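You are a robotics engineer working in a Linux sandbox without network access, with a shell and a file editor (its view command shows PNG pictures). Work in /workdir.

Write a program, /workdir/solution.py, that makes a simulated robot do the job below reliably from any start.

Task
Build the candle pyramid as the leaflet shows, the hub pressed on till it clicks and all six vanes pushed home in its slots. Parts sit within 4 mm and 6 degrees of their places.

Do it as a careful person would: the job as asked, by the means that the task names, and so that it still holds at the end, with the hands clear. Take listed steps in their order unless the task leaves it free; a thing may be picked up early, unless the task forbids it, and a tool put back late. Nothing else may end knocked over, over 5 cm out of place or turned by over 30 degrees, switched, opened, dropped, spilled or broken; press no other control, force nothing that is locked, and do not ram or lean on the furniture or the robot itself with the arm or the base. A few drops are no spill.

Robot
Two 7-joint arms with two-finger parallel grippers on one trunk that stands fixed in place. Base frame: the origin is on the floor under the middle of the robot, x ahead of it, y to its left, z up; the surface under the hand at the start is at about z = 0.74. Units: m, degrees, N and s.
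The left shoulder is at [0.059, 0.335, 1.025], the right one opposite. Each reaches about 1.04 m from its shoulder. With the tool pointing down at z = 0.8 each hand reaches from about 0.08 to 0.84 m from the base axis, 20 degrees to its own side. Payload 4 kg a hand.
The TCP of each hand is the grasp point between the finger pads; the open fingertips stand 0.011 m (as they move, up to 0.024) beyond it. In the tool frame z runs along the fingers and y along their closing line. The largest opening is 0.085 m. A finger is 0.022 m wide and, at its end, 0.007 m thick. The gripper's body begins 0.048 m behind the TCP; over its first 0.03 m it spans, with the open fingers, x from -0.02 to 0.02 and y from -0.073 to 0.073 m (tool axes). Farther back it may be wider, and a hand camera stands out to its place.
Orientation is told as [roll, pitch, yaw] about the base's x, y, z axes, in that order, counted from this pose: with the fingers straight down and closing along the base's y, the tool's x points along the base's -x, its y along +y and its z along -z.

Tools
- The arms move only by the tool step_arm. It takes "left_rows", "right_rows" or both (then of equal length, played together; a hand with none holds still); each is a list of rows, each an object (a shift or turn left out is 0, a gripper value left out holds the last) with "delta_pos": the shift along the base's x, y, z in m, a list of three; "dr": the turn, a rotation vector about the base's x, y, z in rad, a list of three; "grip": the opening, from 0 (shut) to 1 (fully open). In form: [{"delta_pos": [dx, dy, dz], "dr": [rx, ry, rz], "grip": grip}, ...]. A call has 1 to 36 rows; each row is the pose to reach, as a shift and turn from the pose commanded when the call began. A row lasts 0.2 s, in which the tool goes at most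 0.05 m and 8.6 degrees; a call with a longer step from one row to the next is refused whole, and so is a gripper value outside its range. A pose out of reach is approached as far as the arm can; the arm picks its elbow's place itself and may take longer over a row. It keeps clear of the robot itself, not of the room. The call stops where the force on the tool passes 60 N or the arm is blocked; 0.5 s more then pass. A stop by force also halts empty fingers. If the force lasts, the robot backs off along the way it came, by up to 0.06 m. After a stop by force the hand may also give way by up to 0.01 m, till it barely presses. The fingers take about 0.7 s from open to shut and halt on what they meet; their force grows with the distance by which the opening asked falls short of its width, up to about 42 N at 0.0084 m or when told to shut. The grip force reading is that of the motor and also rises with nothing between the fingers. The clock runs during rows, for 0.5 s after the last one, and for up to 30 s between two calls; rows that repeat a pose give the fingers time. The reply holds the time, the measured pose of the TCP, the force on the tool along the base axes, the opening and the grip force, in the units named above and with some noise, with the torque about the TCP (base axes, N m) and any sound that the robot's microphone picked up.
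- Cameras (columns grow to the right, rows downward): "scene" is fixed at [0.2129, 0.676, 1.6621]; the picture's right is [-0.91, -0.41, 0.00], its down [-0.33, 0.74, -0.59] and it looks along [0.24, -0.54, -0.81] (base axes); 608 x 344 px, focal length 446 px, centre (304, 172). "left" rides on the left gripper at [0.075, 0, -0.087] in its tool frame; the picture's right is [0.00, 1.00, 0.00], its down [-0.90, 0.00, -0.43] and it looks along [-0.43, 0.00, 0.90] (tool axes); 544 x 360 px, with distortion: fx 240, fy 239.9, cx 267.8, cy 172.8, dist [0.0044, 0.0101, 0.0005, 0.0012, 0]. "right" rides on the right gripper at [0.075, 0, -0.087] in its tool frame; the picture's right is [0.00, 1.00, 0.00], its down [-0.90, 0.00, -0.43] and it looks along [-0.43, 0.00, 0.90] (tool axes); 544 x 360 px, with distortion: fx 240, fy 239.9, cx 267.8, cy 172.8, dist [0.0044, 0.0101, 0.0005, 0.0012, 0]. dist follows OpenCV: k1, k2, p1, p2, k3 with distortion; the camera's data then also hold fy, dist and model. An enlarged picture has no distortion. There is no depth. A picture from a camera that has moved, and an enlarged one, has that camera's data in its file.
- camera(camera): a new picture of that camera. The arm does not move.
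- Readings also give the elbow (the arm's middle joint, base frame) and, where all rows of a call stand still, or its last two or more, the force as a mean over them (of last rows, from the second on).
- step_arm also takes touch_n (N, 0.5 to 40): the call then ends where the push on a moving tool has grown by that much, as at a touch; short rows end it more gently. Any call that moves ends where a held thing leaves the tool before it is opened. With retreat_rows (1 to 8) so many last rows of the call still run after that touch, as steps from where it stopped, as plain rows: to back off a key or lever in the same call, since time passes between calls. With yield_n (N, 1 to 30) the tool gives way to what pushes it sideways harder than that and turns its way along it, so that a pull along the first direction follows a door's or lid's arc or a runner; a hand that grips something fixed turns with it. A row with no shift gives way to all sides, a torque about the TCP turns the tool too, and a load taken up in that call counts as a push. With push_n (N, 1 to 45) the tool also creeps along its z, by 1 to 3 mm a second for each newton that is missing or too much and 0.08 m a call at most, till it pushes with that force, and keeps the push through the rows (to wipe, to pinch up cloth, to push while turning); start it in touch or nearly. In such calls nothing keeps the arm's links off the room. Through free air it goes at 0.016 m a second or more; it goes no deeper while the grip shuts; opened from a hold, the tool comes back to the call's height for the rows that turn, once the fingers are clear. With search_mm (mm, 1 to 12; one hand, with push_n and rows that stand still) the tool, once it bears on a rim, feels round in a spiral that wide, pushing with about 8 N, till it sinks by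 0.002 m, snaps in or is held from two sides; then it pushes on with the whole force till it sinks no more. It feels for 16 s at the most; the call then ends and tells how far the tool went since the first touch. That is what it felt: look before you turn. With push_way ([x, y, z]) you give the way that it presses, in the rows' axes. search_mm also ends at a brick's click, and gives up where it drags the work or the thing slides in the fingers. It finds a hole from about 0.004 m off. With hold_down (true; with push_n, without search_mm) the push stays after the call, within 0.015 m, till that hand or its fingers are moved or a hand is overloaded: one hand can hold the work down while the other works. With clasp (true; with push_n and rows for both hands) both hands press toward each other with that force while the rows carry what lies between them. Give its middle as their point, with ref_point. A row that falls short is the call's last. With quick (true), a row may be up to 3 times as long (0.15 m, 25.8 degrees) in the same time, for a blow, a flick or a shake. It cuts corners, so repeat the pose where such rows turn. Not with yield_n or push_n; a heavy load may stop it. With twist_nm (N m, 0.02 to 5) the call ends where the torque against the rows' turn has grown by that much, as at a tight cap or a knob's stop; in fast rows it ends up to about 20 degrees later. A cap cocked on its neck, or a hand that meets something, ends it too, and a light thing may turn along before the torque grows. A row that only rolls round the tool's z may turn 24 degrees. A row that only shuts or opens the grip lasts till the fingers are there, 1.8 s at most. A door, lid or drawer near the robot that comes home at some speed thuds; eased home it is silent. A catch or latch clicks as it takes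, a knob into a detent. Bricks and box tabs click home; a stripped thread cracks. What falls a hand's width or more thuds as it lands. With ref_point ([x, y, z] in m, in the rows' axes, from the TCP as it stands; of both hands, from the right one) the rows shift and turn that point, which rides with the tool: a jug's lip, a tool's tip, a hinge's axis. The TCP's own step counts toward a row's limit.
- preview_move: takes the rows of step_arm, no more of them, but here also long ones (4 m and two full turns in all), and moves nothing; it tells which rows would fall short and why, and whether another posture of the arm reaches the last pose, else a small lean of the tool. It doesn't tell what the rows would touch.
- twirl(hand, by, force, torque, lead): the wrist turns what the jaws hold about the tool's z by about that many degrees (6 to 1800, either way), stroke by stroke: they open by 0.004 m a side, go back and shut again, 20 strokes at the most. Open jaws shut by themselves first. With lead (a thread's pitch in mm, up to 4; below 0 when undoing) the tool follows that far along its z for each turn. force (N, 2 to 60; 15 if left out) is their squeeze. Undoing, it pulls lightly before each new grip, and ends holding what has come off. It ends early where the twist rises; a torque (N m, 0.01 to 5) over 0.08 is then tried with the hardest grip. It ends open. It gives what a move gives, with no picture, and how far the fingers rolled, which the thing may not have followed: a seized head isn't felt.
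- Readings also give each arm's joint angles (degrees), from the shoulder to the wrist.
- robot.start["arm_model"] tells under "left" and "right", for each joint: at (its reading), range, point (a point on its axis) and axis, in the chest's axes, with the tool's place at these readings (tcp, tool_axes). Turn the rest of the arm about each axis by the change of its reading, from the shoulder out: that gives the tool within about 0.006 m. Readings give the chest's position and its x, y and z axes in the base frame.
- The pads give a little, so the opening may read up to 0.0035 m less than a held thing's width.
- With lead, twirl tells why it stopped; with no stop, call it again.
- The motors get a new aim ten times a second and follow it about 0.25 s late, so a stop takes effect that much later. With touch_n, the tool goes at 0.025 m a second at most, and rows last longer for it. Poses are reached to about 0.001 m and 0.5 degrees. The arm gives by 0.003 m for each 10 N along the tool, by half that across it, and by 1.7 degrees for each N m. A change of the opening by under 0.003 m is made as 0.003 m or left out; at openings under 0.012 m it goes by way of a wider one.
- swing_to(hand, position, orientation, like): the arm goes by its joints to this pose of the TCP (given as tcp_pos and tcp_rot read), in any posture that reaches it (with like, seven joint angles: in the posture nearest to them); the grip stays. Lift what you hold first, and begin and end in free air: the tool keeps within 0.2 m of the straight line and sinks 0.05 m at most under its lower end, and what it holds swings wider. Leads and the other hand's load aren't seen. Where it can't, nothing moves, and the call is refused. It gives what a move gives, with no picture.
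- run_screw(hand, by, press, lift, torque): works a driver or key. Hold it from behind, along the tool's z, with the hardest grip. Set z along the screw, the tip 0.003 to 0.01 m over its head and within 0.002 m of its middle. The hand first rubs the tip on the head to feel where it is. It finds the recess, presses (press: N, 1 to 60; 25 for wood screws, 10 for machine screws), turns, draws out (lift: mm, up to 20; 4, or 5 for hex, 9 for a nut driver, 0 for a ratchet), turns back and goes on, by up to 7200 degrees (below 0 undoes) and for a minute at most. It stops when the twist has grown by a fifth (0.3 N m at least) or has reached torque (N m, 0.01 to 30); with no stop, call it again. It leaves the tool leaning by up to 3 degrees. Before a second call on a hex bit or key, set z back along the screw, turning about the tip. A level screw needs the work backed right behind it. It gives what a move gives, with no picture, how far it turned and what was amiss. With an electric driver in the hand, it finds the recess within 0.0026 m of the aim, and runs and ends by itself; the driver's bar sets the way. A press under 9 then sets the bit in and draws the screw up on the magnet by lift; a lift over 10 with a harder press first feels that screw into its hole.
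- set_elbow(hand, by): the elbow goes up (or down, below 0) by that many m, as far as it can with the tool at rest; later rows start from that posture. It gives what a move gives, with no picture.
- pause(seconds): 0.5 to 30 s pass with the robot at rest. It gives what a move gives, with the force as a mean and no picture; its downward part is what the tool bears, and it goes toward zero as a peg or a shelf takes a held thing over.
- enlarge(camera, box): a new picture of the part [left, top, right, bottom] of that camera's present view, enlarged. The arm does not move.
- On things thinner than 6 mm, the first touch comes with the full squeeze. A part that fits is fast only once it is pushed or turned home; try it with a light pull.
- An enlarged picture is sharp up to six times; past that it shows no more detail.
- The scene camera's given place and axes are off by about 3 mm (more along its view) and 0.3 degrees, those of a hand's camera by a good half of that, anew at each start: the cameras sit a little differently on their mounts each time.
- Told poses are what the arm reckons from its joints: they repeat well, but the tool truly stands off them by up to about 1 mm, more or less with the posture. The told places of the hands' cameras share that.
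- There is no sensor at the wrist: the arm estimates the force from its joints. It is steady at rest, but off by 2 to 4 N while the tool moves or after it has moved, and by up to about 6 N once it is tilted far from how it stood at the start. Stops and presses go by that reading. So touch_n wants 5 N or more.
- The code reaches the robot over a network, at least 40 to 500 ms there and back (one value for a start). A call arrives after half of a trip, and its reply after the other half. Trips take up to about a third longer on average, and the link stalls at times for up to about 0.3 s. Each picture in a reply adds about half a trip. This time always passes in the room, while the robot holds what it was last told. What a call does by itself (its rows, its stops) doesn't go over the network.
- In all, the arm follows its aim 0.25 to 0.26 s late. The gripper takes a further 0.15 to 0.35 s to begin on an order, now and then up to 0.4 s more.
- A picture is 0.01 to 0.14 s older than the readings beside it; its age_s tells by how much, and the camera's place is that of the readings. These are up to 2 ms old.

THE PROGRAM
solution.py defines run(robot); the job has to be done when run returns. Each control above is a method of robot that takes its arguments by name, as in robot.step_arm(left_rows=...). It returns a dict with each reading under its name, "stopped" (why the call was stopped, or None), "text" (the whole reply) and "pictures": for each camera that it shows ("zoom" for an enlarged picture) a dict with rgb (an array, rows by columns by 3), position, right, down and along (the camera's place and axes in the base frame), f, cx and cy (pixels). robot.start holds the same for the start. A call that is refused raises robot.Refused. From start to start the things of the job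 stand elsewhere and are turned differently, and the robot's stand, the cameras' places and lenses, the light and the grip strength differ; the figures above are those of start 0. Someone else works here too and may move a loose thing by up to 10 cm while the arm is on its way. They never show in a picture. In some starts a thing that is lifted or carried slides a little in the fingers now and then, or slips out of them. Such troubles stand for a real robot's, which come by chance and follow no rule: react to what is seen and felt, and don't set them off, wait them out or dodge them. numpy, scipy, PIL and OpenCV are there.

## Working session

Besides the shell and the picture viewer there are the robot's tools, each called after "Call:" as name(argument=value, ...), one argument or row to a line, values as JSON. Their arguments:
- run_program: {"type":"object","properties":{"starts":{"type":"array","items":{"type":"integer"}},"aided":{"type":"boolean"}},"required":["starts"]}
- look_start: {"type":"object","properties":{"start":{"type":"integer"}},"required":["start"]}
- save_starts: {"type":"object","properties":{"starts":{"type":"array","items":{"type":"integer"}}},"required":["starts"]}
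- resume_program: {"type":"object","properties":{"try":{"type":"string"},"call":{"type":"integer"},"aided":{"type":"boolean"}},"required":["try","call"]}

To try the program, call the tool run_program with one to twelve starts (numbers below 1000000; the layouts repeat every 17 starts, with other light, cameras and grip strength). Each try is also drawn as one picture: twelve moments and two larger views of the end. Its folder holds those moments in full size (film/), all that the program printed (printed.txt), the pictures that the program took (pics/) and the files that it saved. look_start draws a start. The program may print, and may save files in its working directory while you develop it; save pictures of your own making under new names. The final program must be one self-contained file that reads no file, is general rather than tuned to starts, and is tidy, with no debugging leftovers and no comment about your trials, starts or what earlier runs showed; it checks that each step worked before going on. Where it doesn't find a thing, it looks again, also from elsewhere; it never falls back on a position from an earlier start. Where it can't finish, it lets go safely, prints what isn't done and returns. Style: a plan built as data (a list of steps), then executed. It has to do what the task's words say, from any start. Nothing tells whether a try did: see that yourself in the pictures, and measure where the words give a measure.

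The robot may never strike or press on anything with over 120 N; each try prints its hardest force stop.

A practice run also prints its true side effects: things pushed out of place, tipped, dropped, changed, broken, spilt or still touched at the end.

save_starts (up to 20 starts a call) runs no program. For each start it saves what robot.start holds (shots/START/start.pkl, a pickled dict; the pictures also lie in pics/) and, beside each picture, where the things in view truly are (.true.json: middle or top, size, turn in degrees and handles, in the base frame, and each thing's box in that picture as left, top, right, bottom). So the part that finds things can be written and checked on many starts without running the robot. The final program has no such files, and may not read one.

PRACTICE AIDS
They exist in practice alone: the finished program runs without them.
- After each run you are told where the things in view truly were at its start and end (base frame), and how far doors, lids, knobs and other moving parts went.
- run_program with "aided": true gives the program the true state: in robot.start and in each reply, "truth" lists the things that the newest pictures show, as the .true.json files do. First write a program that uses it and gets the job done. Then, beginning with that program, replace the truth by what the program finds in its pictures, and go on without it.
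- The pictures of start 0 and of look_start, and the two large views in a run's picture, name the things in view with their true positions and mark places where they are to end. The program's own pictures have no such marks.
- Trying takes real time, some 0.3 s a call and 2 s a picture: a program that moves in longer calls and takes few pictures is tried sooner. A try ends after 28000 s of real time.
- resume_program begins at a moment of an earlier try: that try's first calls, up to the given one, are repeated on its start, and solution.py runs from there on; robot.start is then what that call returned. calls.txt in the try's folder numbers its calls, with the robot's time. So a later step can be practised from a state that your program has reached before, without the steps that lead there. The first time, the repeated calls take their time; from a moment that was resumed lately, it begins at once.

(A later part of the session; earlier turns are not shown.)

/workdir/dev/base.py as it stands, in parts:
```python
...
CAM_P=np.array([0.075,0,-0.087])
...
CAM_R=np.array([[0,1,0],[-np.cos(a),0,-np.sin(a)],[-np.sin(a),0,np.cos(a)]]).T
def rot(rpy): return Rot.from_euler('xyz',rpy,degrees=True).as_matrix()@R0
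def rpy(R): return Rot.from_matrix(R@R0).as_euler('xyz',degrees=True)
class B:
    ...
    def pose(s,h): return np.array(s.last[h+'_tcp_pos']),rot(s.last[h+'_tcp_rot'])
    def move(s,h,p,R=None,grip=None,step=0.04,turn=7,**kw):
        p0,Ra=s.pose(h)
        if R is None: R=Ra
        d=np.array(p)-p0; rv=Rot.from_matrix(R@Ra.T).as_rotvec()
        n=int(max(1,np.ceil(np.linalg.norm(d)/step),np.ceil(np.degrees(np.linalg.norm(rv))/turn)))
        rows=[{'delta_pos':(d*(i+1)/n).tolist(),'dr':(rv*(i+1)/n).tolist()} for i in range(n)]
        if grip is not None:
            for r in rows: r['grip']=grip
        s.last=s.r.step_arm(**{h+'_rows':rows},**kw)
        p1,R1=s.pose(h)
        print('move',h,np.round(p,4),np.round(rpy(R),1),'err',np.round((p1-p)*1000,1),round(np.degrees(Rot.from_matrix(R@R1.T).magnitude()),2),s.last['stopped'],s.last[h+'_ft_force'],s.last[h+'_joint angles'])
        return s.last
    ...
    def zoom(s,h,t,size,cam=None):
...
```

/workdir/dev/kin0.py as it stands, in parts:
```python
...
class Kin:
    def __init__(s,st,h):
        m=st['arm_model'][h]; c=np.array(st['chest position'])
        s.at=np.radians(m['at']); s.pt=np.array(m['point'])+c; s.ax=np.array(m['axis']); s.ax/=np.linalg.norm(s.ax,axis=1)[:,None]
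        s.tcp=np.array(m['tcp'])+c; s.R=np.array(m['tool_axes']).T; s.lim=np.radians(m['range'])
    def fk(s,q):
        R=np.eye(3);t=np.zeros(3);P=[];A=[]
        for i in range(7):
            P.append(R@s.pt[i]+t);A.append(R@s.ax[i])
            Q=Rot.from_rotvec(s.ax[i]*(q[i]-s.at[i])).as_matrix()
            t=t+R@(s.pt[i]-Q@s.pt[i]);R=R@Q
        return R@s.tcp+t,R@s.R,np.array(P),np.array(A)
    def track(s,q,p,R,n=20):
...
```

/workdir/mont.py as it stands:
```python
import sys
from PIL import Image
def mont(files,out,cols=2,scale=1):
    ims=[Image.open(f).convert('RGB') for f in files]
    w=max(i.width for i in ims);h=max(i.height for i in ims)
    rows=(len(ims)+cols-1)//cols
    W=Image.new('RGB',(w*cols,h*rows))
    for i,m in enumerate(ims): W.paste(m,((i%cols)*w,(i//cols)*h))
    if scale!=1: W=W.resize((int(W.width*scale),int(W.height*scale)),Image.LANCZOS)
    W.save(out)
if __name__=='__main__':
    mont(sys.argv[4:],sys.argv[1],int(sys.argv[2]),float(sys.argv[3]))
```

```bash
cd /workdir
cat > dev/meas.py <<'EOF'
import numpy as np,cv2,json
from PIL import Image
def load(f):
    f=f.replace('.png','')
    c=json.load(open(f+'.json')); c={k:(np.array(v) if isinstance(v,list) else v) for k,v in c.items()}
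    c['rgb']=np.array(Image.open(f+'.png').convert('RGB')); return c
def proj(c,P):
    v=np.asarray(P)-c['position']; z=v@c['along']; x=v@c['right']/z; y=v@c['down']/z
    if 'dist' in c:
        k1,k2,p1,p2,k3=c['dist']; r=x*x+y*y; g=1+k1*r+k2*r*r
        x,y=x*g+2*p1*x*y+p2*(r+2*x*x),y*g+p1*(r+2*y*y)+2*p2*x*y
    return np.stack([c['cx']+c['f']*x,c['cy']+c.get('fy',c['f'])*y],-1)
def ray(c,u,v): return c['along']+c['right']*(u-c['cx'])/c['f']+c['down']*(v-c['cy'])/c.get('fy',c['f'])
def onz(c,u,v,z):
    d=ray(c,u,v); return c['position']+d*(z-c['position'][2])/d[2]
def ortho(c,o,eu,ev,ur,vr,res,grid=0.005,lab=2):
    o,eu,ev=map(np.array,(o,eu,ev))
    us=np.arange(ur[0],ur[1],res); vs=np.arange(vr[1],vr[0],-res)
    P=o+us[None,:,None]*eu+vs[:,None,None]*ev
    uv=proj(c,P).astype(np.float32)-0.5
    im=cv2.remap(c['rgb'],uv[...,0],uv[...,1],cv2.INTER_CUBIC); g=im.copy()
    for k in range(int(np.ceil(ur[0]/grid)),int(ur[1]/grid)+1):
        x=int(round((k*grid-ur[0])/res)); cv2.line(g,(x,0),(x,len(vs)),(0,255,255) if k%lab==0 else (0,120,255),1)
    for k in range(int(np.ceil(vr[0]/grid)),int(vr[1]/grid)+1):
        y=int(round((vr[1]-k*grid)/res)); cv2.line(g,(0,y),(len(us),y),(0,255,255) if k%lab==0 else (0,120,255),1)
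    im=cv2.addWeighted(im,0.7,g,0.3,0)
    for k in range(int(np.ceil(ur[0]/grid)),int(ur[1]/grid)+1):
        if k%lab==0: cv2.putText(im,str(round(k*grid*1000)),(int((k*grid-ur[0])/res)+1,10),0,0.35,(255,0,255),1)
    for k in range(int(np.ceil(vr[0]/grid)),int(vr[1]/grid)+1):
        if k%lab==0: cv2.putText(im,str(round(k*grid*1000)),(0,int((vr[1]-k*grid)/res)-1),0,0.35,(255,0,255),1)
    return im
def save(ims,f,cols=None):
    cols=cols or len(ims); h=max(i.shape[0] for i in ims); rows=[]
    for k in range(0,len(ims),cols):
        r=ims[k:k+cols]; h=max(i.shape[0] for i in r)
        rows.append(np.concatenate([np.pad(i,((0,h-i.shape[0]),(0,4),(0,0))) for i in r],1))
    w=max(r.shape[1] for r in rows)
    Image.fromarray(np.concatenate([np.pad(r,((0,4),(0,w-r.shape[1]),(0,0))) for r in rows],0)).save(f)
EOF
python3 - <<'EOF'
import sys; sys.path.insert(0,'dev')
from meas import *
P='runs/003_start0/pics/'
def ax(y):
    y=np.radians(y); return [np.cos(y),np.sin(y),0],[-np.sin(y),np.cos(y),0]
a=ortho(load(P+'020_right'),[0.545,-0.286,0.755],*ax(-91),(-0.17,0.11),(-0.23,0.1),0.0005,0.01,2)
b=ortho(load(P+'010_left'),[0.4483,0.315,0.755],*ax(-89),(-0.16,0.16),(-0.15,0.18),0.0005,0.01,2)
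save([a,b],'pics/m.png')
print(onz(load(P+'020_right'),345,243,0.778))
EOF
```

```text
[ 0.57105181 -0.16190262  0.778     ]
```

View /workdir/pics/m.png

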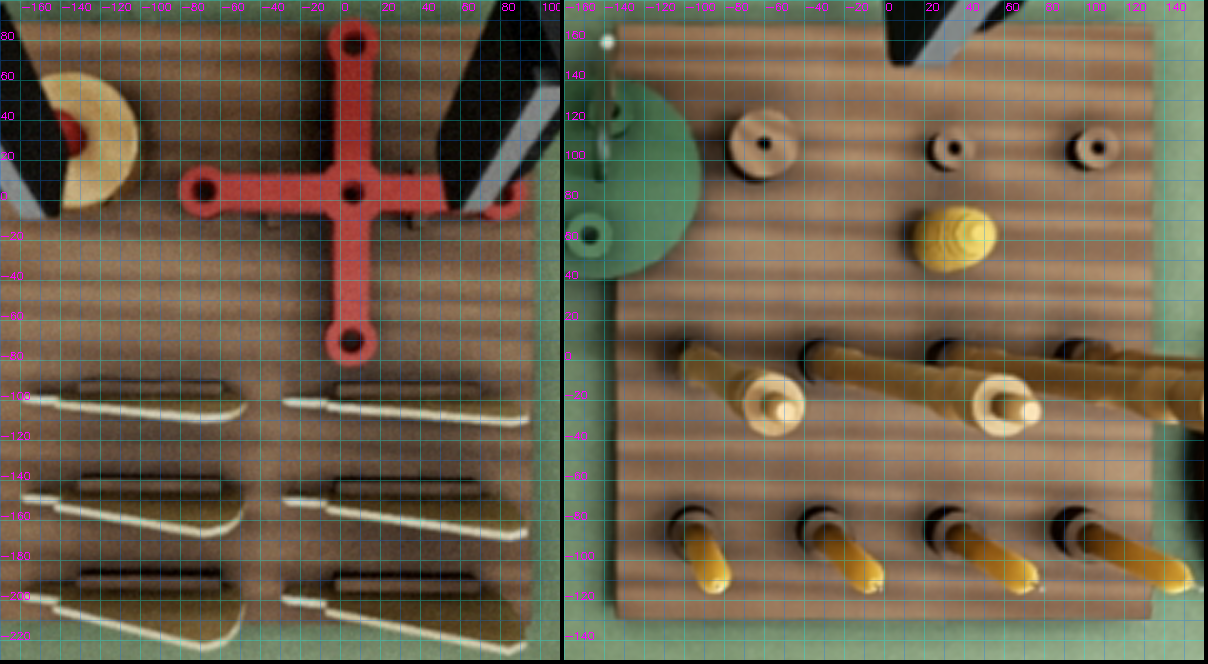

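```bash
cd /workdir; sed -i "s/        print('move'/        log('move'/" dev/base.py; cat >> dev/base.py <<'EOF'
def log(*a):
    with open('log.txt','a') as f: print(*a,file=f)
EOF
cat > dev/e3.py <<'EOF'
def run(robot):
    b=B(robot)
    def grip(h,g):
        b.last=robot.step_arm(**{h+'_rows':[{'grip':g}]}); log('grip',b.last[h+'_gripper_width'],b.last[h+'_grasp_force'])
    def view(h,t,d,yaw,pitch,zs):
        R=rot([0,pitch,yaw]); al=R@CAM_R[:,2]; up=R@CAM_R[:,1]
        b.move(h,np.array(t)-(al-0.12*up)*d-R@CAM_P,R)
        c=robot.camera(camera=h)['pictures'][h]
        for tt,sz in zs: b.zoom(h,tt,sz,c)
    def pick(h,p,yaw,op):
        R=rot([0,0,yaw]); b.move(h,[p[0],p[1],1.13],R,grip=op); b.move(h,p,R,step=0.03); grip(h,0)
        b.move(h,np.array(p)+[0,0,0.03],R,step=0.005); b.move(h,[p[0],p[1],1.13],R)
    def put(h,p,yaw,op):
        R=rot([0,0,yaw]); b.move(h,[p[0],p[1],1.13],R); b.move(h,np.array(p)+[0,0,0.02],R,step=0.03); b.move(h,p,R,step=0.005); grip(h,op); b.move(h,[p[0],p[1],1.13],R)
    base=np.array([0.395,0.041,0.765])
    b.move('left',[0.45,0.35,1.13],rot([0,0,90]))
    b.move('right',[0.45,-0.15,1.1],rot([0,0,-90]))
    view('right',base,0.24,-90,60,[(base,0.13),(base,0.05),(base+[0,-0.069,0],0.05),(base+[0.06,-0.068,0],0.05)])
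    view('right',base,0.24,-90,75,[(base,0.1),(base+[0,-0.069,0],0.05),(base+[0.06,-0.068,0],0.05)])
    b.move('right',[0.45,-0.15,1.1],rot([0,0,-90]))
    b.move('right',[0.45,-0.3,1.15],rot([0,0,-90]))
    tt=[0.536,0.460,0.925]
    pick('left',tt,90,0.5)
    b.move('left',[0.45,0.25,1.13],rot([0,0,90]))
    b.move('left',[0.45,0.16,1.03],rot([0,75,90]))
    t=np.array([0.45,0.16,1.03])+rot([0,75,90])@[0,0,0.165]
    view('right',t,0.22,-90,40,[(t,0.12),(t,0.06)])
    view('right',t,0.22,-90,65,[(t,0.12)])
    b.move('right',[0.45,-0.3,1.15],rot([0,0,-90]))
    b.move('left',[0.45,0.25,1.13],rot([0,0,90]))
    put('left',tt,90,0.6)
    sk=[0.509,0.291,0.795]
    pick('left',sk,180,0.55)
    b.move('left',[0.45,0.2,1.1],rot([0,0,90]))
    b.move('left',[0.45,0.05,1.03],rot([0,60,90]))
    t=np.array([0.45,0.05,1.03])+rot([0,60,90])@[0,0,0.02]
    view('right',t,0.22,-90,60,[(t,0.06)])
    b.move('right',[0.45,-0.3,1.15],rot([0,0,-90]))
    b.move('left',[0.45,0.25,1.13],rot([0,0,90]))
    put('left',sk,180,0.55)
    b.move('left',[0.45,0.35,1.13],rot([0,0,90]))
    hub=[0.571,-0.162,0.802]
    view('right',[0.571,-0.162,0.775],0.2,-90,25,[([0.571,-0.162,0.775],0.08)])
    view('right',[0.571,-0.162,0.775],0.2,-90,70,[([0.571,-0.162,0.775],0.06)])
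    b.move('right',[0.5,-0.2,1.1],rot([0,0,-90]))
    pick('right',hub,-90,0.5)
    b.move('right',[0.45,-0.05,1.03],rot([0,70,-90]))
    t=np.array([0.45,-0.05,1.03])+rot([0,70,-90])@[0,0,0.035]
    view('left',t,0.2,90,50,[(t,0.07),(t,0.04)])
    view('left',t,0.2,90,80,[(t,0.07)])
    b.move('left',[0.45,0.35,1.13],rot([0,0,90]))
    put('right',hub,-90,0.5)
    cr=[0.545,-0.286,0.781]
    pick('right',cr,-136,0.7)
    b.move('right',[0.45,-0.05,1.05],rot([0,70,-90]))
    t=np.array([0.45,-0.05,1.05])+rot([0,70,-90])@[0,0,0.015]
    view('left',t,0.22,90,80,[(t,0.16),(t,0.05)])
    b.move('left',[0.45,0.35,1.13],rot([0,0,90]))
    put('right',cr,-136,0.7)
    va=[0.402,-0.195,0.792]
    pick('right',va,-181,0.3)
    b.move('right',[0.45,-0.05,1.05],rot([0,70,-90]))
    t=np.array([0.45,-0.05,1.05])+rot([0,70,-90])@[0,0,0.015]
    robot.camera(camera='right')
    view('left',t,0.2,90,60,[(t,0.12),(t+[0,0,0.05],0.04),(t-[0,0,0.05],0.04)])
EOF
cat > dev/fake0.py <<'EOF'
import sys,pickle; sys.path.insert(0,'dev')
from kin0 import *
import base
from base import *
class F:
    def __init__(s,n):
        s.start=pickle.load(open(f'shots/{n}/start.pkl','rb')); s.K={h:Kin(s.start,h) for h in('left','right')}; s.q={h:s.K[h].at for h in s.K}; s.d=dict(s.start)
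    def step_arm(s,left_rows=None,right_rows=None,**k):
        for h,r in(('left',left_rows),('right',right_rows)):
            if r and 'delta_pos' in r[-1]:
                p,R,_,_=s.K[h].fk(s.q[h]); s.q[h]=s.K[h].track(s.q[h],p+r[-1]['delta_pos'],Rot.from_rotvec(r[-1]['dr']).as_matrix()@R)
                p,R,P,_=s.K[h].fk(s.q[h]); s.d[h+'_tcp_pos']=p; s.d[h+'_tcp_rot']=rpy(R)
                print(h,p.round(2),rpy(R).round(),np.degrees(s.q[h]).round(),P[3,2].round(2),'LIMIT' if ((s.q[h]<s.K[h].lim[:,0]+.05)|(s.q[h]>s.K[h].lim[:,1]-.05)).any() else '')
        return s.d
    def camera(s,camera): return {'pictures':{camera:None}}
B.zoom=lambda *a:None; base.log=log=lambda *a:None
exec(open(sys.argv[1]).read()); run(F(int(sys.argv[2])))
EOF
python3 dev/fake0.py dev/e3.py 0 | awk '/LIMIT/ || !/\[ *-?0\. +-?0\. /'
```

```text
right [ 0.4  -0.08  0.84] [ -0.  60. -90.] [-41.  68. -56. 127. -43.  13. 140.] 1.19 
right [ 0.39 -0.1   0.8 ] [  0.  75. -90.] [-49.  87. -52. 121. -35.  23. 149.] 1.05 
left [0.45 0.16 1.03] [-0. 75. 90.] [-37.  38. -26. 112. -59.  74. 142.] 1.36 
right [ 0.45 -0.08  1.08] [  0.  40. -90.] [-19.  17. -33.  97. -34.  63.  91.] 1.43 
right [ 0.45 -0.11  1.04] [  0.  65. -90.] [-36.  32. -38. 111. -55.  61. 128.] 1.38 
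left [0.45 0.05 1.03] [-0. 60. 90.] [-22.  28. -32. 111. -60.  55. 124.] 1.4 
right [ 0.45 -0.08  1.08] [  0.  60. -90.] [-31.  24. -39. 107. -53.  61. 116.] 1.41 
right [ 0.57 -0.22  0.86] [  0.  25. -90.] [-20.  44. -31.  89.  -5.  50.  90.] 1.33 
right [ 0.57 -0.26  0.8 ] [  0.  70. -90.] [-48.  81. -48.  78. -16.  63. 123.] 1.09 
right [ 0.45 -0.05  1.03] [  0.  70. -90.] [-44.  51. -68. 113. -42.  35. 116.] 1.29 
left [0.45 0.07 1.08] [-0. 50. 90.] [-17.  18. -27. 102. -48.  63. 106.] 1.43 
left [0.45 0.09 1.03] [-0. 80. 90.] [-31.  42. -32. 115. -69.  66. 148.] 1.34 
right [ 0.45 -0.05  1.05] [  0.  70. -90.] [-39.  40. -56. 112. -56.  47. 125.] 1.35 
left [0.45 0.09 1.06] [-0. 80. 90.] [-31.  37. -31. 114. -70.  70. 143.] 1.36 
right [ 0.45 -0.05  1.05] [  0.  70. -90.] [-14.  28. -17. 113. -72.  68. 137.] 1.4 
left [0.45 0.06 1.09] [-0. 60. 90.] [-23.  22. -31. 106. -57.  63. 116.] 1.42 
```

```bash
cd /workdir; sed -i "s/view('right',base,0.24,-90,60/view('right',base,0.24,-90,40/; s/view('right',base,0.24,-90,75/view('right',base,0.32,-90,68/; s/0.2,-90,70,\[(\[0.571/0.27,-90,62,[([0.571/" dev/e3.py; python3 dev/fake0.py dev/e3.py 0 | awk '/LIMIT/ || !/\[ *-?0\. +-?0\. /' | sed -n '1,2p;8,9p'; cat dev/base.py dev/e3.py > solution.py
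```

```text
right [ 0.39 -0.05  0.88] [  0.  40. -90.] [-21.  40. -50. 123. -29.  17. 100.] 1.35 
right [ 0.39 -0.15  0.87] [  0.  68. -90.] [-57.  71. -60. 123. -20.  28. 124.] 1.16 
right [ 0.57 -0.22  0.86] [  0.  25. -90.] [-27.  48. -44.  89.   8.  50.  80.] 1.31 
right [ 0.57 -0.31  0.87] [  0.  62. -90.] [-53.  75. -59.  78.  -3.  66. 107.] 1.14 
```

Call:
run_program(
  starts=[0],
)

```text
start 0: the program ran to its end; ended at 198 s after 108 calls; force stops 1, the hardest at 68 N; side effects: none; picture: runs/006_start0/film.png
truly, at the start (base frame, m): pyramid base middle [0.395, 0.041, 0.758], turned -4.0 degrees; pyramid turntable middle [0.536, 0.46, 0.844], turned 172.0 degrees; skep figure middle [0.509, 0.291, 0.777], turned -65.0 degrees; apple tree figure middle [0.647, 0.342, 0.773], turned -171.0 degrees; turned post middle [0.446, 0.411, 0.844], turned -89.0 degrees; beeswax candle middle [0.361, 0.409, 0.79], turned -89.0 degrees; turned post middle [0.448, 0.347, 0.844], turned -89.0 degrees; beeswax candle middle [0.363, 0.345, 0.79], turned -89.0 degrees; turned post middle [0.449, 0.283, 0.844], turned -89.0 degrees; beeswax candle middle [0.364, 0.281, 0.79], turned -89.0 degrees; turned post middle [0.45, 0.219, 0.844], turned -89.0 degrees; beeswax candle middle [0.365, 0.217, 0.79], turned -89.0 degrees; pyramid cross middle [0.545, -0.286, 0.77], turned -91.0 degrees; pyramid vane middle [0.449, -0.182, 0.771], turned -91.0 degrees; pyramid vane middle [0.446, -0.307, 0.771], turned -91.0 degrees; pyramid vane middle [0.402, -0.181, 0.771], turned -91.0 degrees
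truly, at the end (base frame, m): pyramid base middle [0.395, 0.041, 0.758], turned -4.0 degrees; pyramid turntable middle [0.537, 0.494, 0.844], turned 170.0 degrees; skep figure middle [0.503, 0.301, 0.768], turned -84.0 degrees; apple tree figure middle [0.647, 0.342, 0.773], turned -171.0 degrees; turned post middle [0.446, 0.411, 0.844], turned -89.0 degrees; beeswax candle middle [0.361, 0.409, 0.79], turned -89.0 degrees; turned post middle [0.448, 0.347, 0.844], turned -89.0 degrees; beeswax candle middle [0.363, 0.345, 0.79], turned -89.0 degrees; turned post middle [0.463, 0.28, 0.844], turned -89.0 degrees; beeswax candle middle [0.364, 0.281, 0.79], turned -89.0 degrees; turned post middle [0.45, 0.235, 0.844], turned -82.0 degrees; beeswax candle middle [0.365, 0.217, 0.79], turned -89.0 degrees; pyramid cross middle [0.545, -0.287, 0.77], turned -91.0 degrees; pyramid vane middle [0.449, -0.182, 0.771], turned -91.0 degrees; pyramid vane middle [0.402, -0.19, 0.771], turned -92.0 degrees; pyramid vane middle [0.399, -0.306, 0.771], turned -91.0 degrees
```

```bash
cd /workdir; grep -E 'stopped|grip' runs/006_start0/log.txt | cut -c1-200; P=runs/006_start0/pics; ls $P/*zoom.png | xargs -n1 basename | tr '\n' ' '; python3 mont.py pics/m.png 4 0.75 $(ls $P/*zoom.png)
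```

```text
grip 0.0059 40.4
grip 0.0512 0.1
grip 0.0276 41.8
move left [0.509 0.291 0.795] [  0.   0. 180.] err [26.6 -3.8 38.5] 0.95 stopped in row 5 (left hand): the force on the tool passed its limit at 68 N (the readings are from after the stop); the comman
grip 0.0471 0.0
grip 0.018 42.3
grip 0.0425 0.0
grip 0.0437 40.7
grip 0.0592 0.0
grip 0.0 12.1
move right [ 0.402 -0.195  1.13 ] [  0.   0. 179.] err [  -7.2   -8.9 -249.3] 1.64 stopped in row 3 (right hand): the held thing left the tool; the commanded pose is now the measured one [-0.5, -0.8, 
006_zoom.png 007_zoom.png 008_zoom.png 009_zoom.png 013_zoom.png 014_zoom.png 015_zoom.png 031_zoom.png 032_zoom.png 035_zoom.png 058_zoom.png 073_zoom.png 077_zoom.png 090_zoom.png 091_zoom.png 094_zoom.png 113_zoom.png 114_zoom.png 134_zoom.png 135_zoom.png 136_zoom.png 
```

View /workdir/pics/m.png

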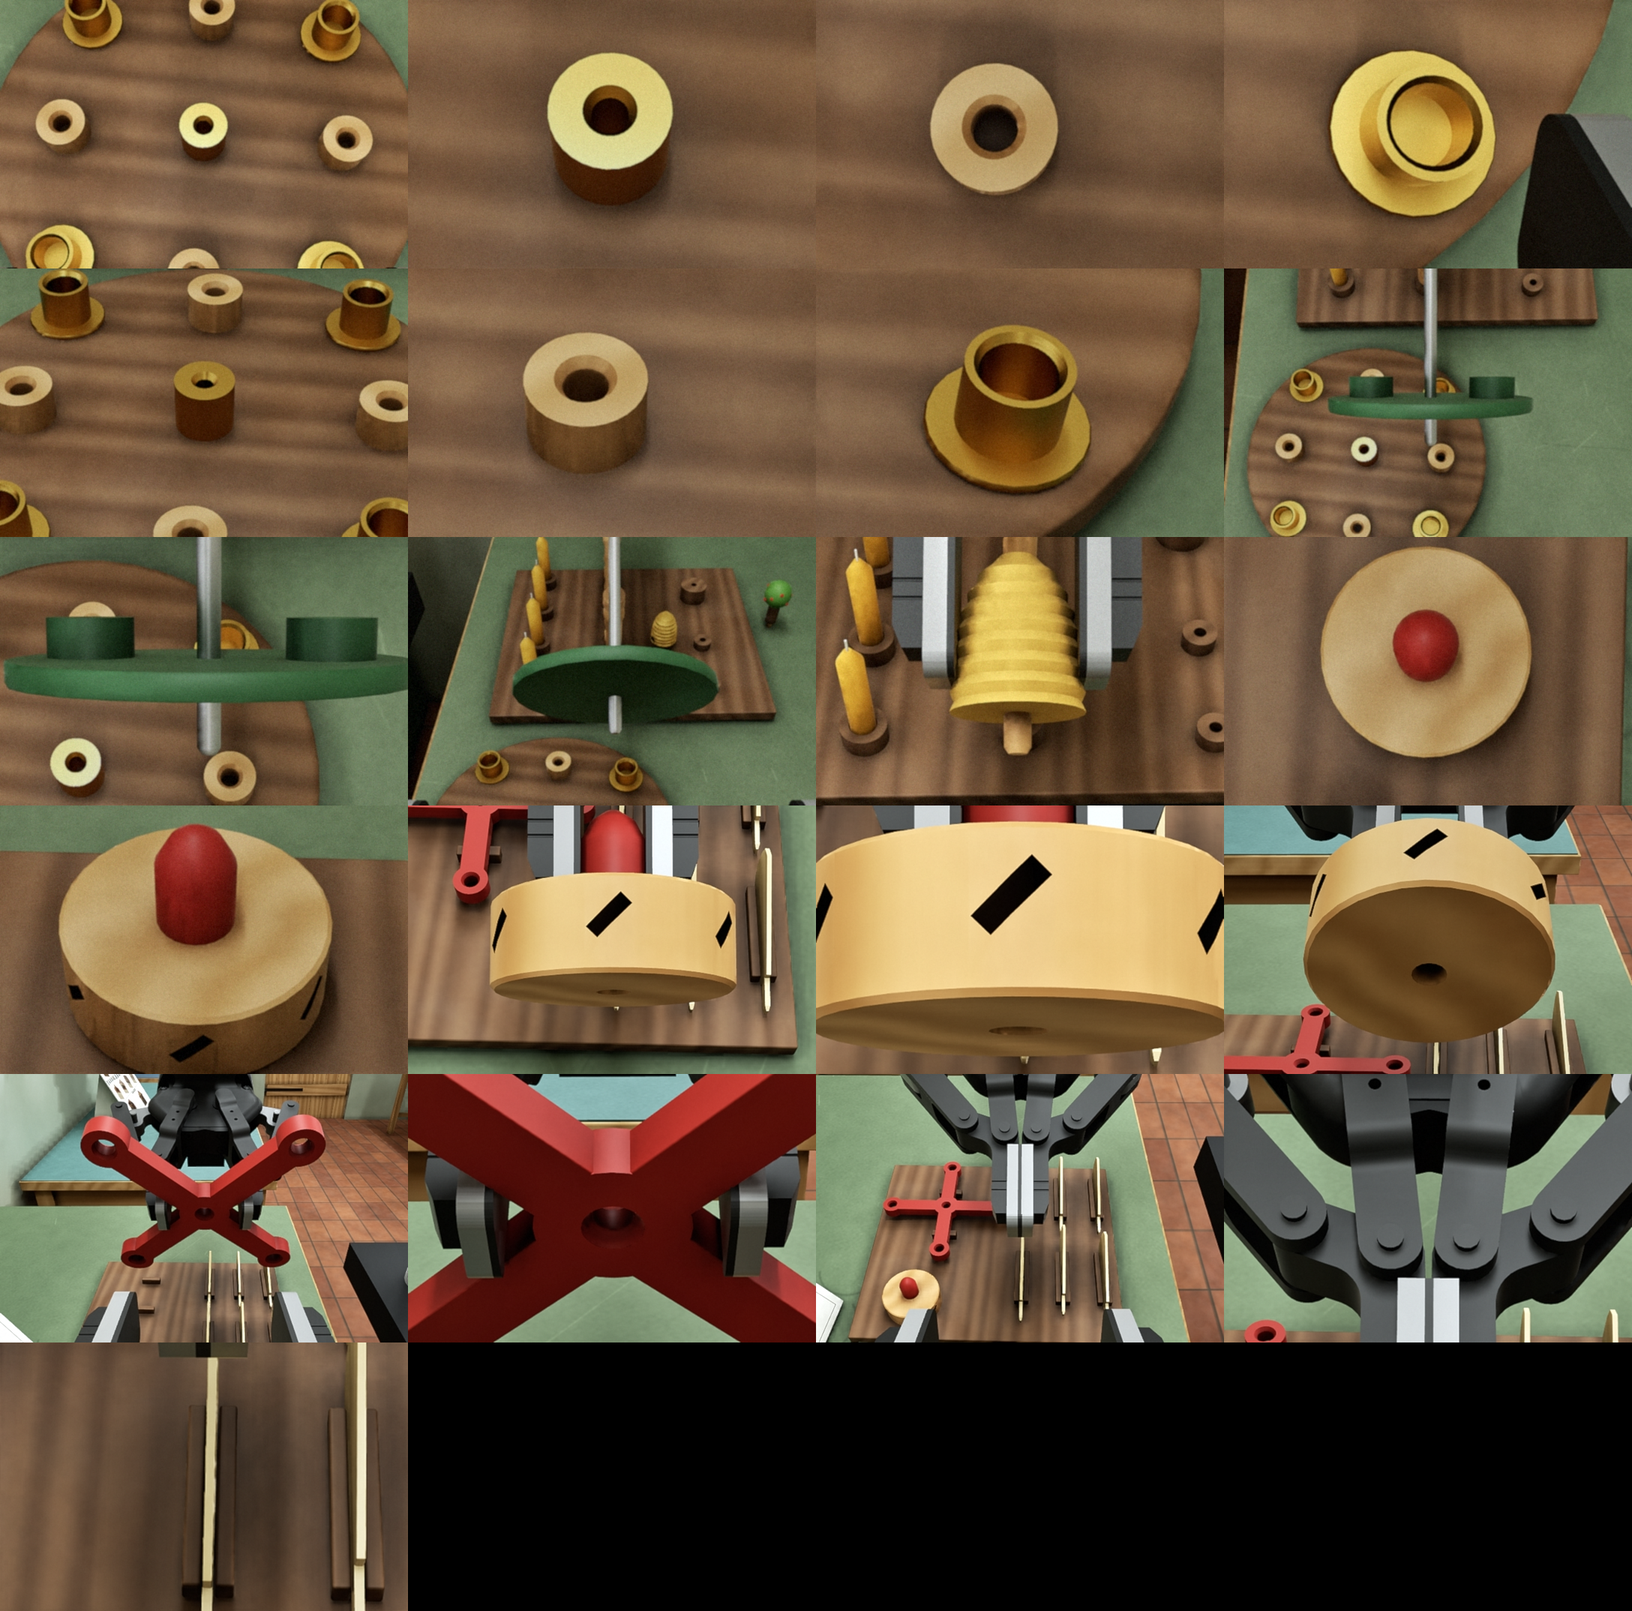

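```bash
cd /workdir; python3 - <<'EOF'
import sys; sys.path.insert(0,'dev')
from meas import *
from base import rot
P='runs/004_start0/pics/'
S=np.array([0.47,0.08,1.13]); X=[1,0,0]; Z=[0,0,1]
ims=[ortho(load(P+'017_zoom'),S,X,Z,(-0.018,0.018),(-0.155,-0.09),0.0001,0.002,2),
ortho(load(P+'023_zoom'),S,X,Z,(-0.018,0.018),(-0.03,0.035),0.0001,0.002,2),
ortho(load(P+'042_zoom'),S,X,Z,(-0.014,0.014),(-0.055,0.02),0.0001,0.002,2),
ortho(load(P+'062_zoom'),S,X,Z,(-0.022,0.022),(-0.057,0.018),0.0001,0.002,2)]
save(ims,'pics/m.png')
P='runs/006_start0/pics/'
R=rot([0,75,90]);o=np.array([0.45,0.16,1.03])
a=ortho(load(P+'032_zoom'),o,R[:,1],-R[:,2],(-0.052,0.052),(-0.19,-0.14),0.00012,0.002,2)
R=rot([0,60,90]);o=np.array([0.45,0.05,1.03])
b=ortho(load(P+'058_zoom'),o,R[:,1],-R[:,2],(-0.022,0.022),(-0.045,0.01),0.0001,0.002,2)
R=rot([0,70,-90]);o=np.array([0.45,-0.05,1.03])
c=ortho(load(P+'090_zoom'),o,R[:,1],-R[:,2],(-0.036,0.036),(-0.055,0.005),0.00012,0.002,2)
d=ortho(load(P+'091_zoom'),o+R[:,0]*0.028,R[:,1],-R[:,2],(-0.016,0.016),(-0.052,-0.02),0.00006,0.001,2)
save([a,b,c,d],'pics/m2.png',2)
EOF
```

```text
(no output)
```

View /workdir/pics/m.png

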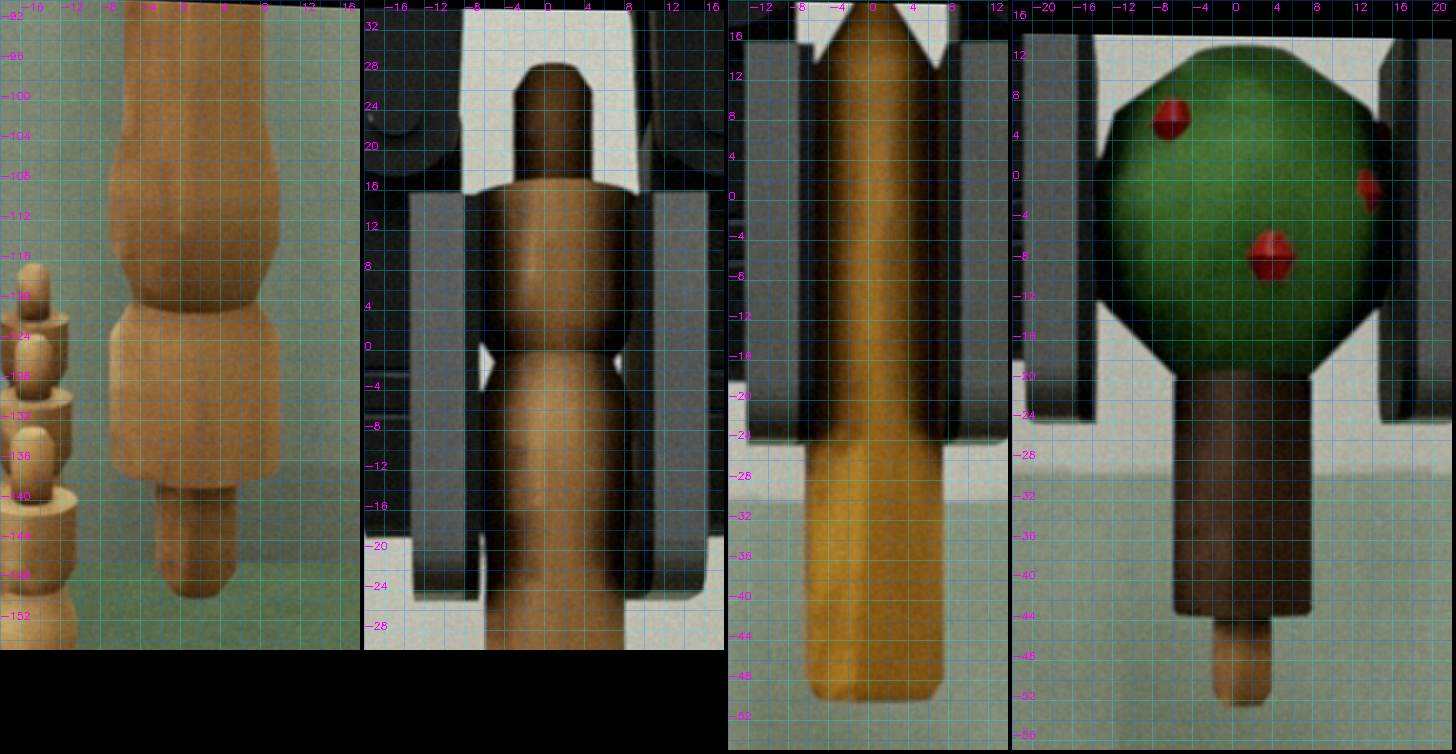

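View /workdir/pics/m2.png

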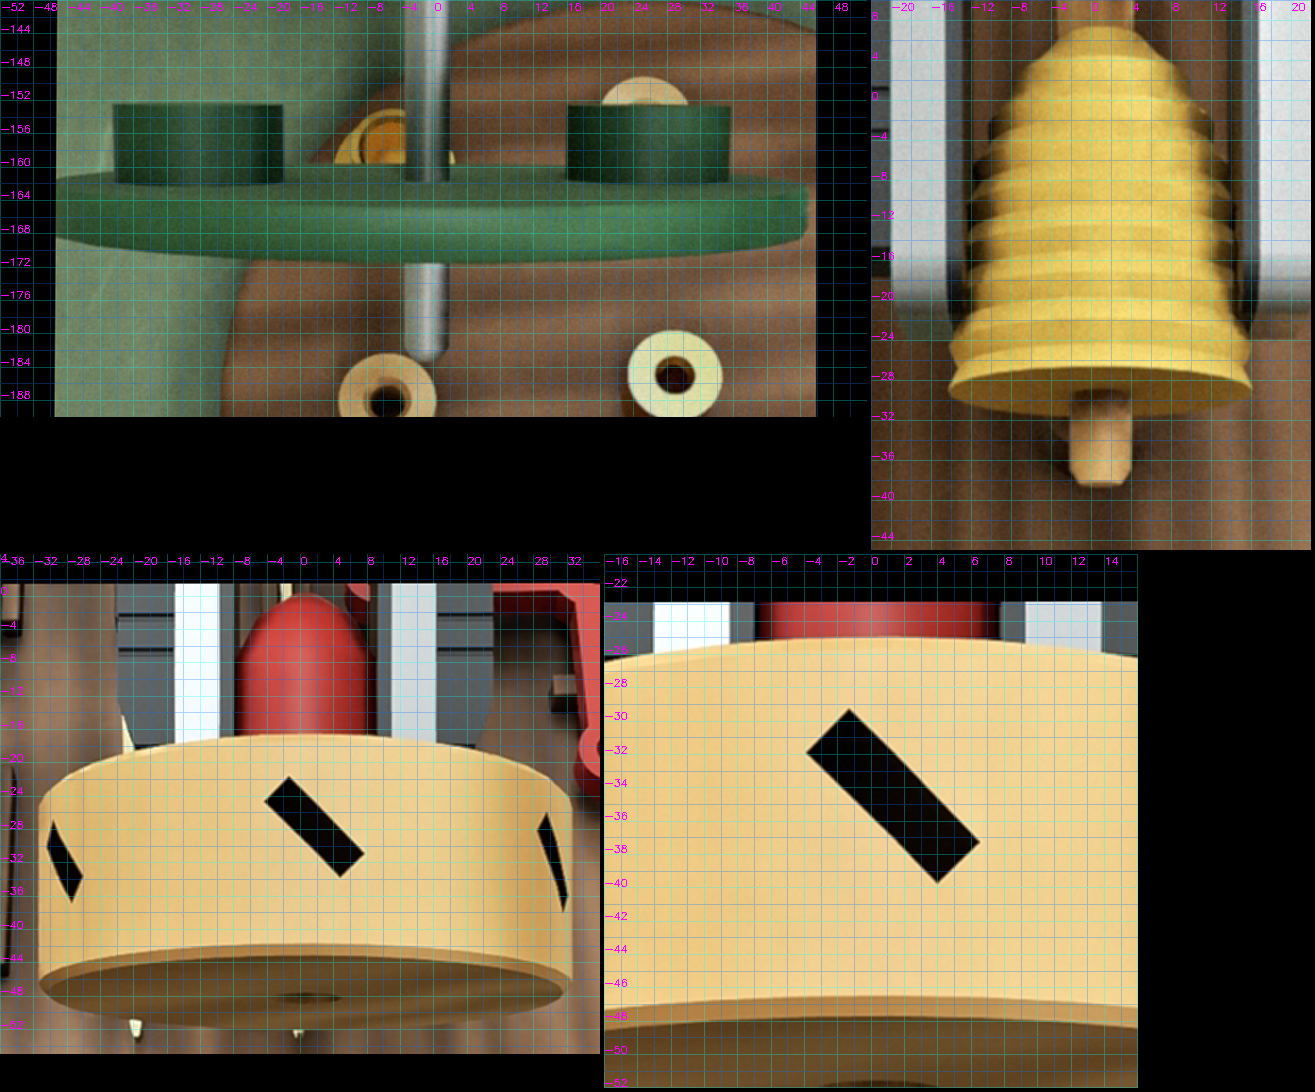

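```bash
cd /workdir
cat > dev/e4.py <<'EOF'
def run(robot):
    b=B(robot); out=[]
    base=np.array([t for t in robot.start['truth'] if t['name']=='pyramid base'][0]['centre'])
    def view(h,t,d,yaw,pitch,sz):
        R=rot([0,pitch,yaw]); al=R@CAM_R[:,2]; up=R@CAM_R[:,1]
        b.move(h,np.array(t)-(al-0.3*up)*d-R@CAM_P,R)
        c=robot.camera(camera=h)['pictures'][h]
        z=b.zoom(h,t,sz,c); out.append((h,dict(b.last),c,z))
        return c
    for h,sg in(('left',1),('right',-1)):
        o='right' if h=='left' else 'left'
        b.move(o,[0.42,-sg*0.35,1.15],rot([0,0,-sg*60]))
        b.move(h,[base[0],base[1],1.12],rot([0,0,sg*30]))
        for yaw,pitch in((20,0),(100,0),(180,0),(260,0),(120,35),(60,35)):
            c=view(h,base,0.33,sg*yaw,pitch,0.2)
        b.zoom(h,base,0.05,c)
        for box in ([0,0,544,360],[130,190,410,360]):
            z=robot.enlarge(camera=h,box=box)['pictures']['zoom']; out.append((h,dict(b.last),c,z))
        b.move(h,[base[0],base[1],1.12],rot([0,0,sg*60]))
    pickle.dump(out,open('cal.pkl','wb'))
    h='right'
    p0,Ra=b.pose(h); cmd=np.zeros(3); cr=np.zeros(3)
    for d,r in [([0,0,0],0),([0.02,0,0],0),([0,0,0],0),([-0.02,0,0],0),([0,0.02,0],0),([0,-0.02,0],0),([0,0,-0.02],0),([0,0,0.02],0)]+[([0.0003,0,0],0)]*4+[([-0.0003,0,0],0)]*4+[([0,0,-0.002],0)]*4+[([0,0,0],0.002)]*4+[([0,0,0],-0.002)]*4+[([0,0,0],0)]*3:
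        b.last=robot.step_arm(right_rows=[{'delta_pos':d,'dr':[0,r,0]}]); cmd+=d; cr+=[0,r,0]
        p,R=b.pose(h); log('T',d,r,np.round((p-p0-cmd)*1000,1),np.round(np.degrees(Rot.from_matrix(R@Ra.T).as_rotvec()-cr),1),b.last['right_ft_force'])
    for i in range(4):
        b.last=robot.pause(seconds=1); p,R=b.pose(h); log('T pause',np.round((p-p0-cmd)*1000,1),np.round(np.degrees(Rot.from_matrix(R@Ra.T).as_rotvec()-cr),1))
EOF
cat dev/base.py dev/e4.py > solution.py; python3 mont.py pics/m.png 3 0.8 runs/006_start0/film/0[2-7]*.png; ls runs/006_start0/film
```

```text
00_0s.png
01_19s.png
02_30s.png
03_47s.png
04_66s.png
05_77s.png
06_95s.png
07_107s.png
08_130s.png
09_156s.png
10_176s.png
11_198s.png
```

Call:
run_program(
  starts=[1,5,9,10],
  aided=true,
)

```text
start 1: the program ran to its end; ended at 86 s after 83 calls; force stops 0; side effects: none; picture: runs/007_start1/film.png
truly, at the start (base frame, m): pyramid base middle [0.468, 0.0, 0.758], turned 96.0 degrees; pyramid turntable middle [0.466, 0.531, 0.844], turned 72.0 degrees; skep figure middle [0.561, 0.483, 0.762], turned -38.0 degrees; apple tree figure middle [0.636, 0.289, 0.773], turned -114.0 degrees; turned post middle [0.463, 0.435, 0.844], turned -96.0 degrees; beeswax candle middle [0.378, 0.444, 0.79], turned -96.0 degrees; turned post middle [0.456, 0.371, 0.844], turned -96.0 degrees; beeswax candle middle [0.371, 0.38, 0.79], turned -96.0 degrees; turned post middle [0.449, 0.308, 0.844], turned -96.0 degrees; beeswax candle middle [0.365, 0.317, 0.79], turned -96.0 degrees; turned post middle [0.442, 0.244, 0.844], turned -96.0 degrees; beeswax candle middle [0.358, 0.253, 0.79], turned -96.0 degrees; pyramid cross middle [0.472, -0.325, 0.77], turned -81.0 degrees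; pyramid vane middle [0.359, -0.24, 0.771], turned -81.0 degrees; pyramid vane middle [0.379, -0.363, 0.771], turned -81.0 degrees; pyramid vane middle [0.313, -0.247, 0.771], turned -81.0 degrees
truly, at the end (base frame, m): pyramid base middle [0.468, 0.0, 0.758], turned 96.0 degrees; pyramid turntable middle [0.466, 0.531, 0.844], turned 72.0 degrees; apple tree figure middle [0.636, 0.289, 0.773], turned -114.0 degrees; turned post middle [0.463, 0.435, 0.844], turned -96.0 degrees; turned post middle [0.456, 0.371, 0.844], turned -96.0 degrees; turned post middle [0.449, 0.308, 0.844], turned -96.0 degrees; beeswax candle middle [0.365, 0.317, 0.79], turned -96.0 degrees; turned post middle [0.442, 0.244, 0.844], turned -96.0 degrees; beeswax candle middle [0.358, 0.253, 0.79], turned -96.0 degrees; pyramid cross middle [0.472, -0.325, 0.77], turned -81.0 degrees; pyramid vane middle [0.359, -0.24, 0.771], turned -81.0 degrees; pyramid vane middle [0.379, -0.363, 0.771], turned -81.0 degrees; pyramid vane middle [0.313, -0.247, 0.771], turned -81.0 degrees; pyramid vane middle [0.332, -0.371, 0.771], turned -81.0 degrees; pyramid vane middle [0.266, -0.255, 0.771], turned -81.0 degrees; pyramid vane middle [0.286, -0.378, 0.771], turned -81.0 degrees

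start 5: the program ran to its end; ended at 85 s after 83 calls; force stops 0; side effects: none; picture: runs/007_start5/film.png
truly, at the start (base frame, m): pyramid base middle [0.403, -0.027, 0.758], turned 180.0 degrees; pyramid turntable middle [0.456, 0.428, 0.844], turned 12.0 degrees; skep figure middle [0.55, 0.136, 0.777], turned -61.0 degrees; apple tree figure middle [0.346, 0.418, 0.773], turned -105.0 degrees; turned post middle [0.419, 0.338, 0.844], turned -91.0 degrees; beeswax candle middle [0.334, 0.34, 0.79], turned -91.0 degrees; turned post middle [0.418, 0.274, 0.844], turned -91.0 degrees; beeswax candle middle [0.333, 0.276, 0.79], turned -91.0 degrees; turned post middle [0.417, 0.21, 0.844], turned -91.0 degrees; beeswax candle middle [0.332, 0.212, 0.79], turned -91.0 degrees; turned post middle [0.416, 0.147, 0.844], turned -91.0 degrees; beeswax candle middle [0.331, 0.148, 0.79], turned -91.0 degrees; pyramid cross middle [0.498, -0.35, 0.77], turned -81.0 degrees; pyramid vane middle [0.385, -0.264, 0.771], turned -81.0 degrees; pyramid vane middle [0.404, -0.388, 0.771], turned -81.0 degrees; pyramid vane middle [0.339, -0.271, 0.771], turned -81.0 degrees
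truly, at the end (base frame, m): pyramid base middle [0.403, -0.027, 0.758], turned 180.0 degrees; pyramid turntable middle [0.456, 0.428, 0.844], turned 12.0 degrees; skep figure middle [0.55, 0.136, 0.777], turned -61.0 degrees; apple tree figure middle [0.346, 0.418, 0.773], turned -105.0 degrees; turned post middle [0.419, 0.338, 0.844], turned -91.0 degrees; turned post middle [0.418, 0.274, 0.844], turned -91.0 degrees; beeswax candle middle [0.333, 0.276, 0.79], turned -91.0 degrees; turned post middle [0.417, 0.21, 0.844], turned -91.0 degrees; beeswax candle middle [0.332, 0.212, 0.79], turned -91.0 degrees; turned post middle [0.416, 0.147, 0.844], turned -91.0 degrees; beeswax candle middle [0.331, 0.148, 0.79], turned -91.0 degrees; pyramid cross middle [0.498, -0.35, 0.77], turned -81.0 degrees; pyramid vane middle [0.385, -0.264, 0.771], turned -81.0 degrees; pyramid vane middle [0.404, -0.388, 0.771], turned -81.0 degrees; pyramid vane middle [0.339, -0.271, 0.771], turned -81.0 degrees; pyramid vane middle [0.358, -0.395, 0.771], turned -81.0 degrees

start 9: the program ran to its end; ended at 113 s after 83 calls; force stops 0; side effects: none; picture: runs/007_start9/film.png
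truly, at the start (base frame, m): pyramid base middle [0.493, 0.055, 0.758], turned -89.0 degrees; pyramid turntable middle [0.667, 0.446, 0.844], turned -128.0 degrees; skep figure middle [0.4, 0.529, 0.753], turned 174.0 degrees; apple tree figure middle [0.313, 0.034, 0.773], turned 179.0 degrees; turned post middle [0.472, 0.46, 0.844], turned -91.0 degrees; beeswax candle middle [0.387, 0.461, 0.79], turned -91.0 degrees; turned post middle [0.471, 0.396, 0.844], turned -91.0 degrees; beeswax candle middle [0.386, 0.397, 0.79], turned -91.0 degrees; turned post middle [0.471, 0.332, 0.844], turned -91.0 degrees; beeswax candle middle [0.386, 0.333, 0.79], turned -91.0 degrees; turned post middle [0.47, 0.268, 0.844], turned -91.0 degrees; beeswax candle middle [0.385, 0.269, 0.79], turned -91.0 degrees; pyramid cross middle [0.539, -0.278, 0.77], turned -95.0 degrees; pyramid vane middle [0.451, -0.167, 0.771], turned -95.0 degrees; pyramid vane middle [0.439, -0.292, 0.771], turned -95.0 degrees; pyramid vane middle [0.404, -0.163, 0.771], turned -95.0 degrees
truly, at the end (base frame, m): pyramid base middle [0.493, 0.055, 0.758], turned -89.0 degrees; pyramid turntable middle [0.667, 0.446, 0.844], turned -128.0 degrees; skep figure middle [0.4, 0.529, 0.753], turned 174.0 degrees; apple tree figure middle [0.313, 0.034, 0.773], turned 179.0 degrees; turned post middle [0.472, 0.46, 0.844], turned -91.0 degrees; beeswax candle middle [0.387, 0.461, 0.79], turned -91.0 degrees; turned post middle [0.471, 0.396, 0.844], turned -91.0 degrees; beeswax candle middle [0.386, 0.397, 0.79], turned -91.0 degrees; turned post middle [0.471, 0.332, 0.844], turned -91.0 degrees; beeswax candle middle [0.386, 0.333, 0.79], turned -91.0 degrees; turned post middle [0.47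, 0.268, 0.844], turned -91.0 degrees; beeswax candle middle [0.385, 0.269, 0.79], turned -91.0 degrees; pyramid cross middle [0.539, -0.278, 0.77], turned -95.0 degrees; pyramid vane middle [0.451, -0.167, 0.771], turned -95.0 degrees; pyramid vane middle [0.439, -0.292, 0.771], turned -95.0 degrees; pyramid vane middle [0.404, -0.163, 0.771], turned -95.0 degrees

start 10: the program ran to its end; ended at 90 s after 83 calls; force stops 0; side effects: none; picture: runs/007_start10/film.png
truly, at the start (base frame, m): pyramid base middle [0.427, -0.039, 0.758], turned -90.0 degrees; pyramid turntable middle [0.604, 0.412, 0.838], turned 118.0 degrees; skep figure middle [0.591, 0.093, 0.753], turned -163.0 degrees; apple tree figure middle [0.532, 0.229, 0.767], turned 13.0 degrees; turned post middle [0.432, 0.385, 0.844], turned -110.0 degrees; beeswax candle middle [0.352, 0.414, 0.79], turned -110.0 degrees; turned post middle [0.41, 0.325, 0.844], turned -110.0 degrees; beeswax candle middle [0.33, 0.353, 0.79], turned -110.0 degrees; turned post middle [0.388, 0.264, 0.844], turned -110.0 degrees; beeswax candle middle [0.308, 0.293, 0.79], turned -110.0 degrees; turned post middle [0.367, 0.204, 0.844], turned -110.0 degrees; beeswax candle middle [0.287, 0.233, 0.79], turned -110.0 degrees; pyramid cross middle [0.544, -0.398, 0.77], turned -94.0 degrees; pyramid vane middle [0.453, -0.29, 0.771], turned -94.0 degrees; pyramid vane middle [0.445, -0.415, 0.771], turned -94.0 degrees; pyramid vane middle [0.406, -0.287, 0.771], turned -94.0 degrees
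truly, at the end (base frame, m): pyramid base middle [0.427, -0.039, 0.758], turned -90.0 degrees; pyramid turntable middle [0.604, 0.412, 0.838], turned 118.0 degrees; skep figure middle [0.591, 0.093, 0.753], turned -163.0 degrees; apple tree figure middle [0.532, 0.229, 0.767], turned 13.0 degrees; turned post middle [0.432, 0.385, 0.844], turned -110.0 degrees; beeswax candle middle [0.352, 0.414, 0.79], turned -110.0 degrees; turned post middle [0.41, 0.325, 0.844], turned -110.0 degrees; beeswax candle middle [0.33, 0.353, 0.79], turned -110.0 degrees; turned post middle [0.388, 0.264, 0.844], turned -110.0 degrees; beeswax candle middle [0.308, 0.293, 0.79], turned -110.0 degrees; turned post middle [0.367, 0.204, 0.844], turned -110.0 degrees; beeswax candle middle [0.287, 0.233, 0.79], turned -110.0 degrees; pyramid cross middle [0.544, -0.398, 0.77], turned -94.0 degrees; pyramid vane middle [0.453, -0.29, 0.771], turned -94.0 degrees; pyramid vane middle [0.445, -0.415, 0.771], turned -94.0 degrees; pyramid vane middle [0.406, -0.287, 0.771], turned -94.0 degrees
```

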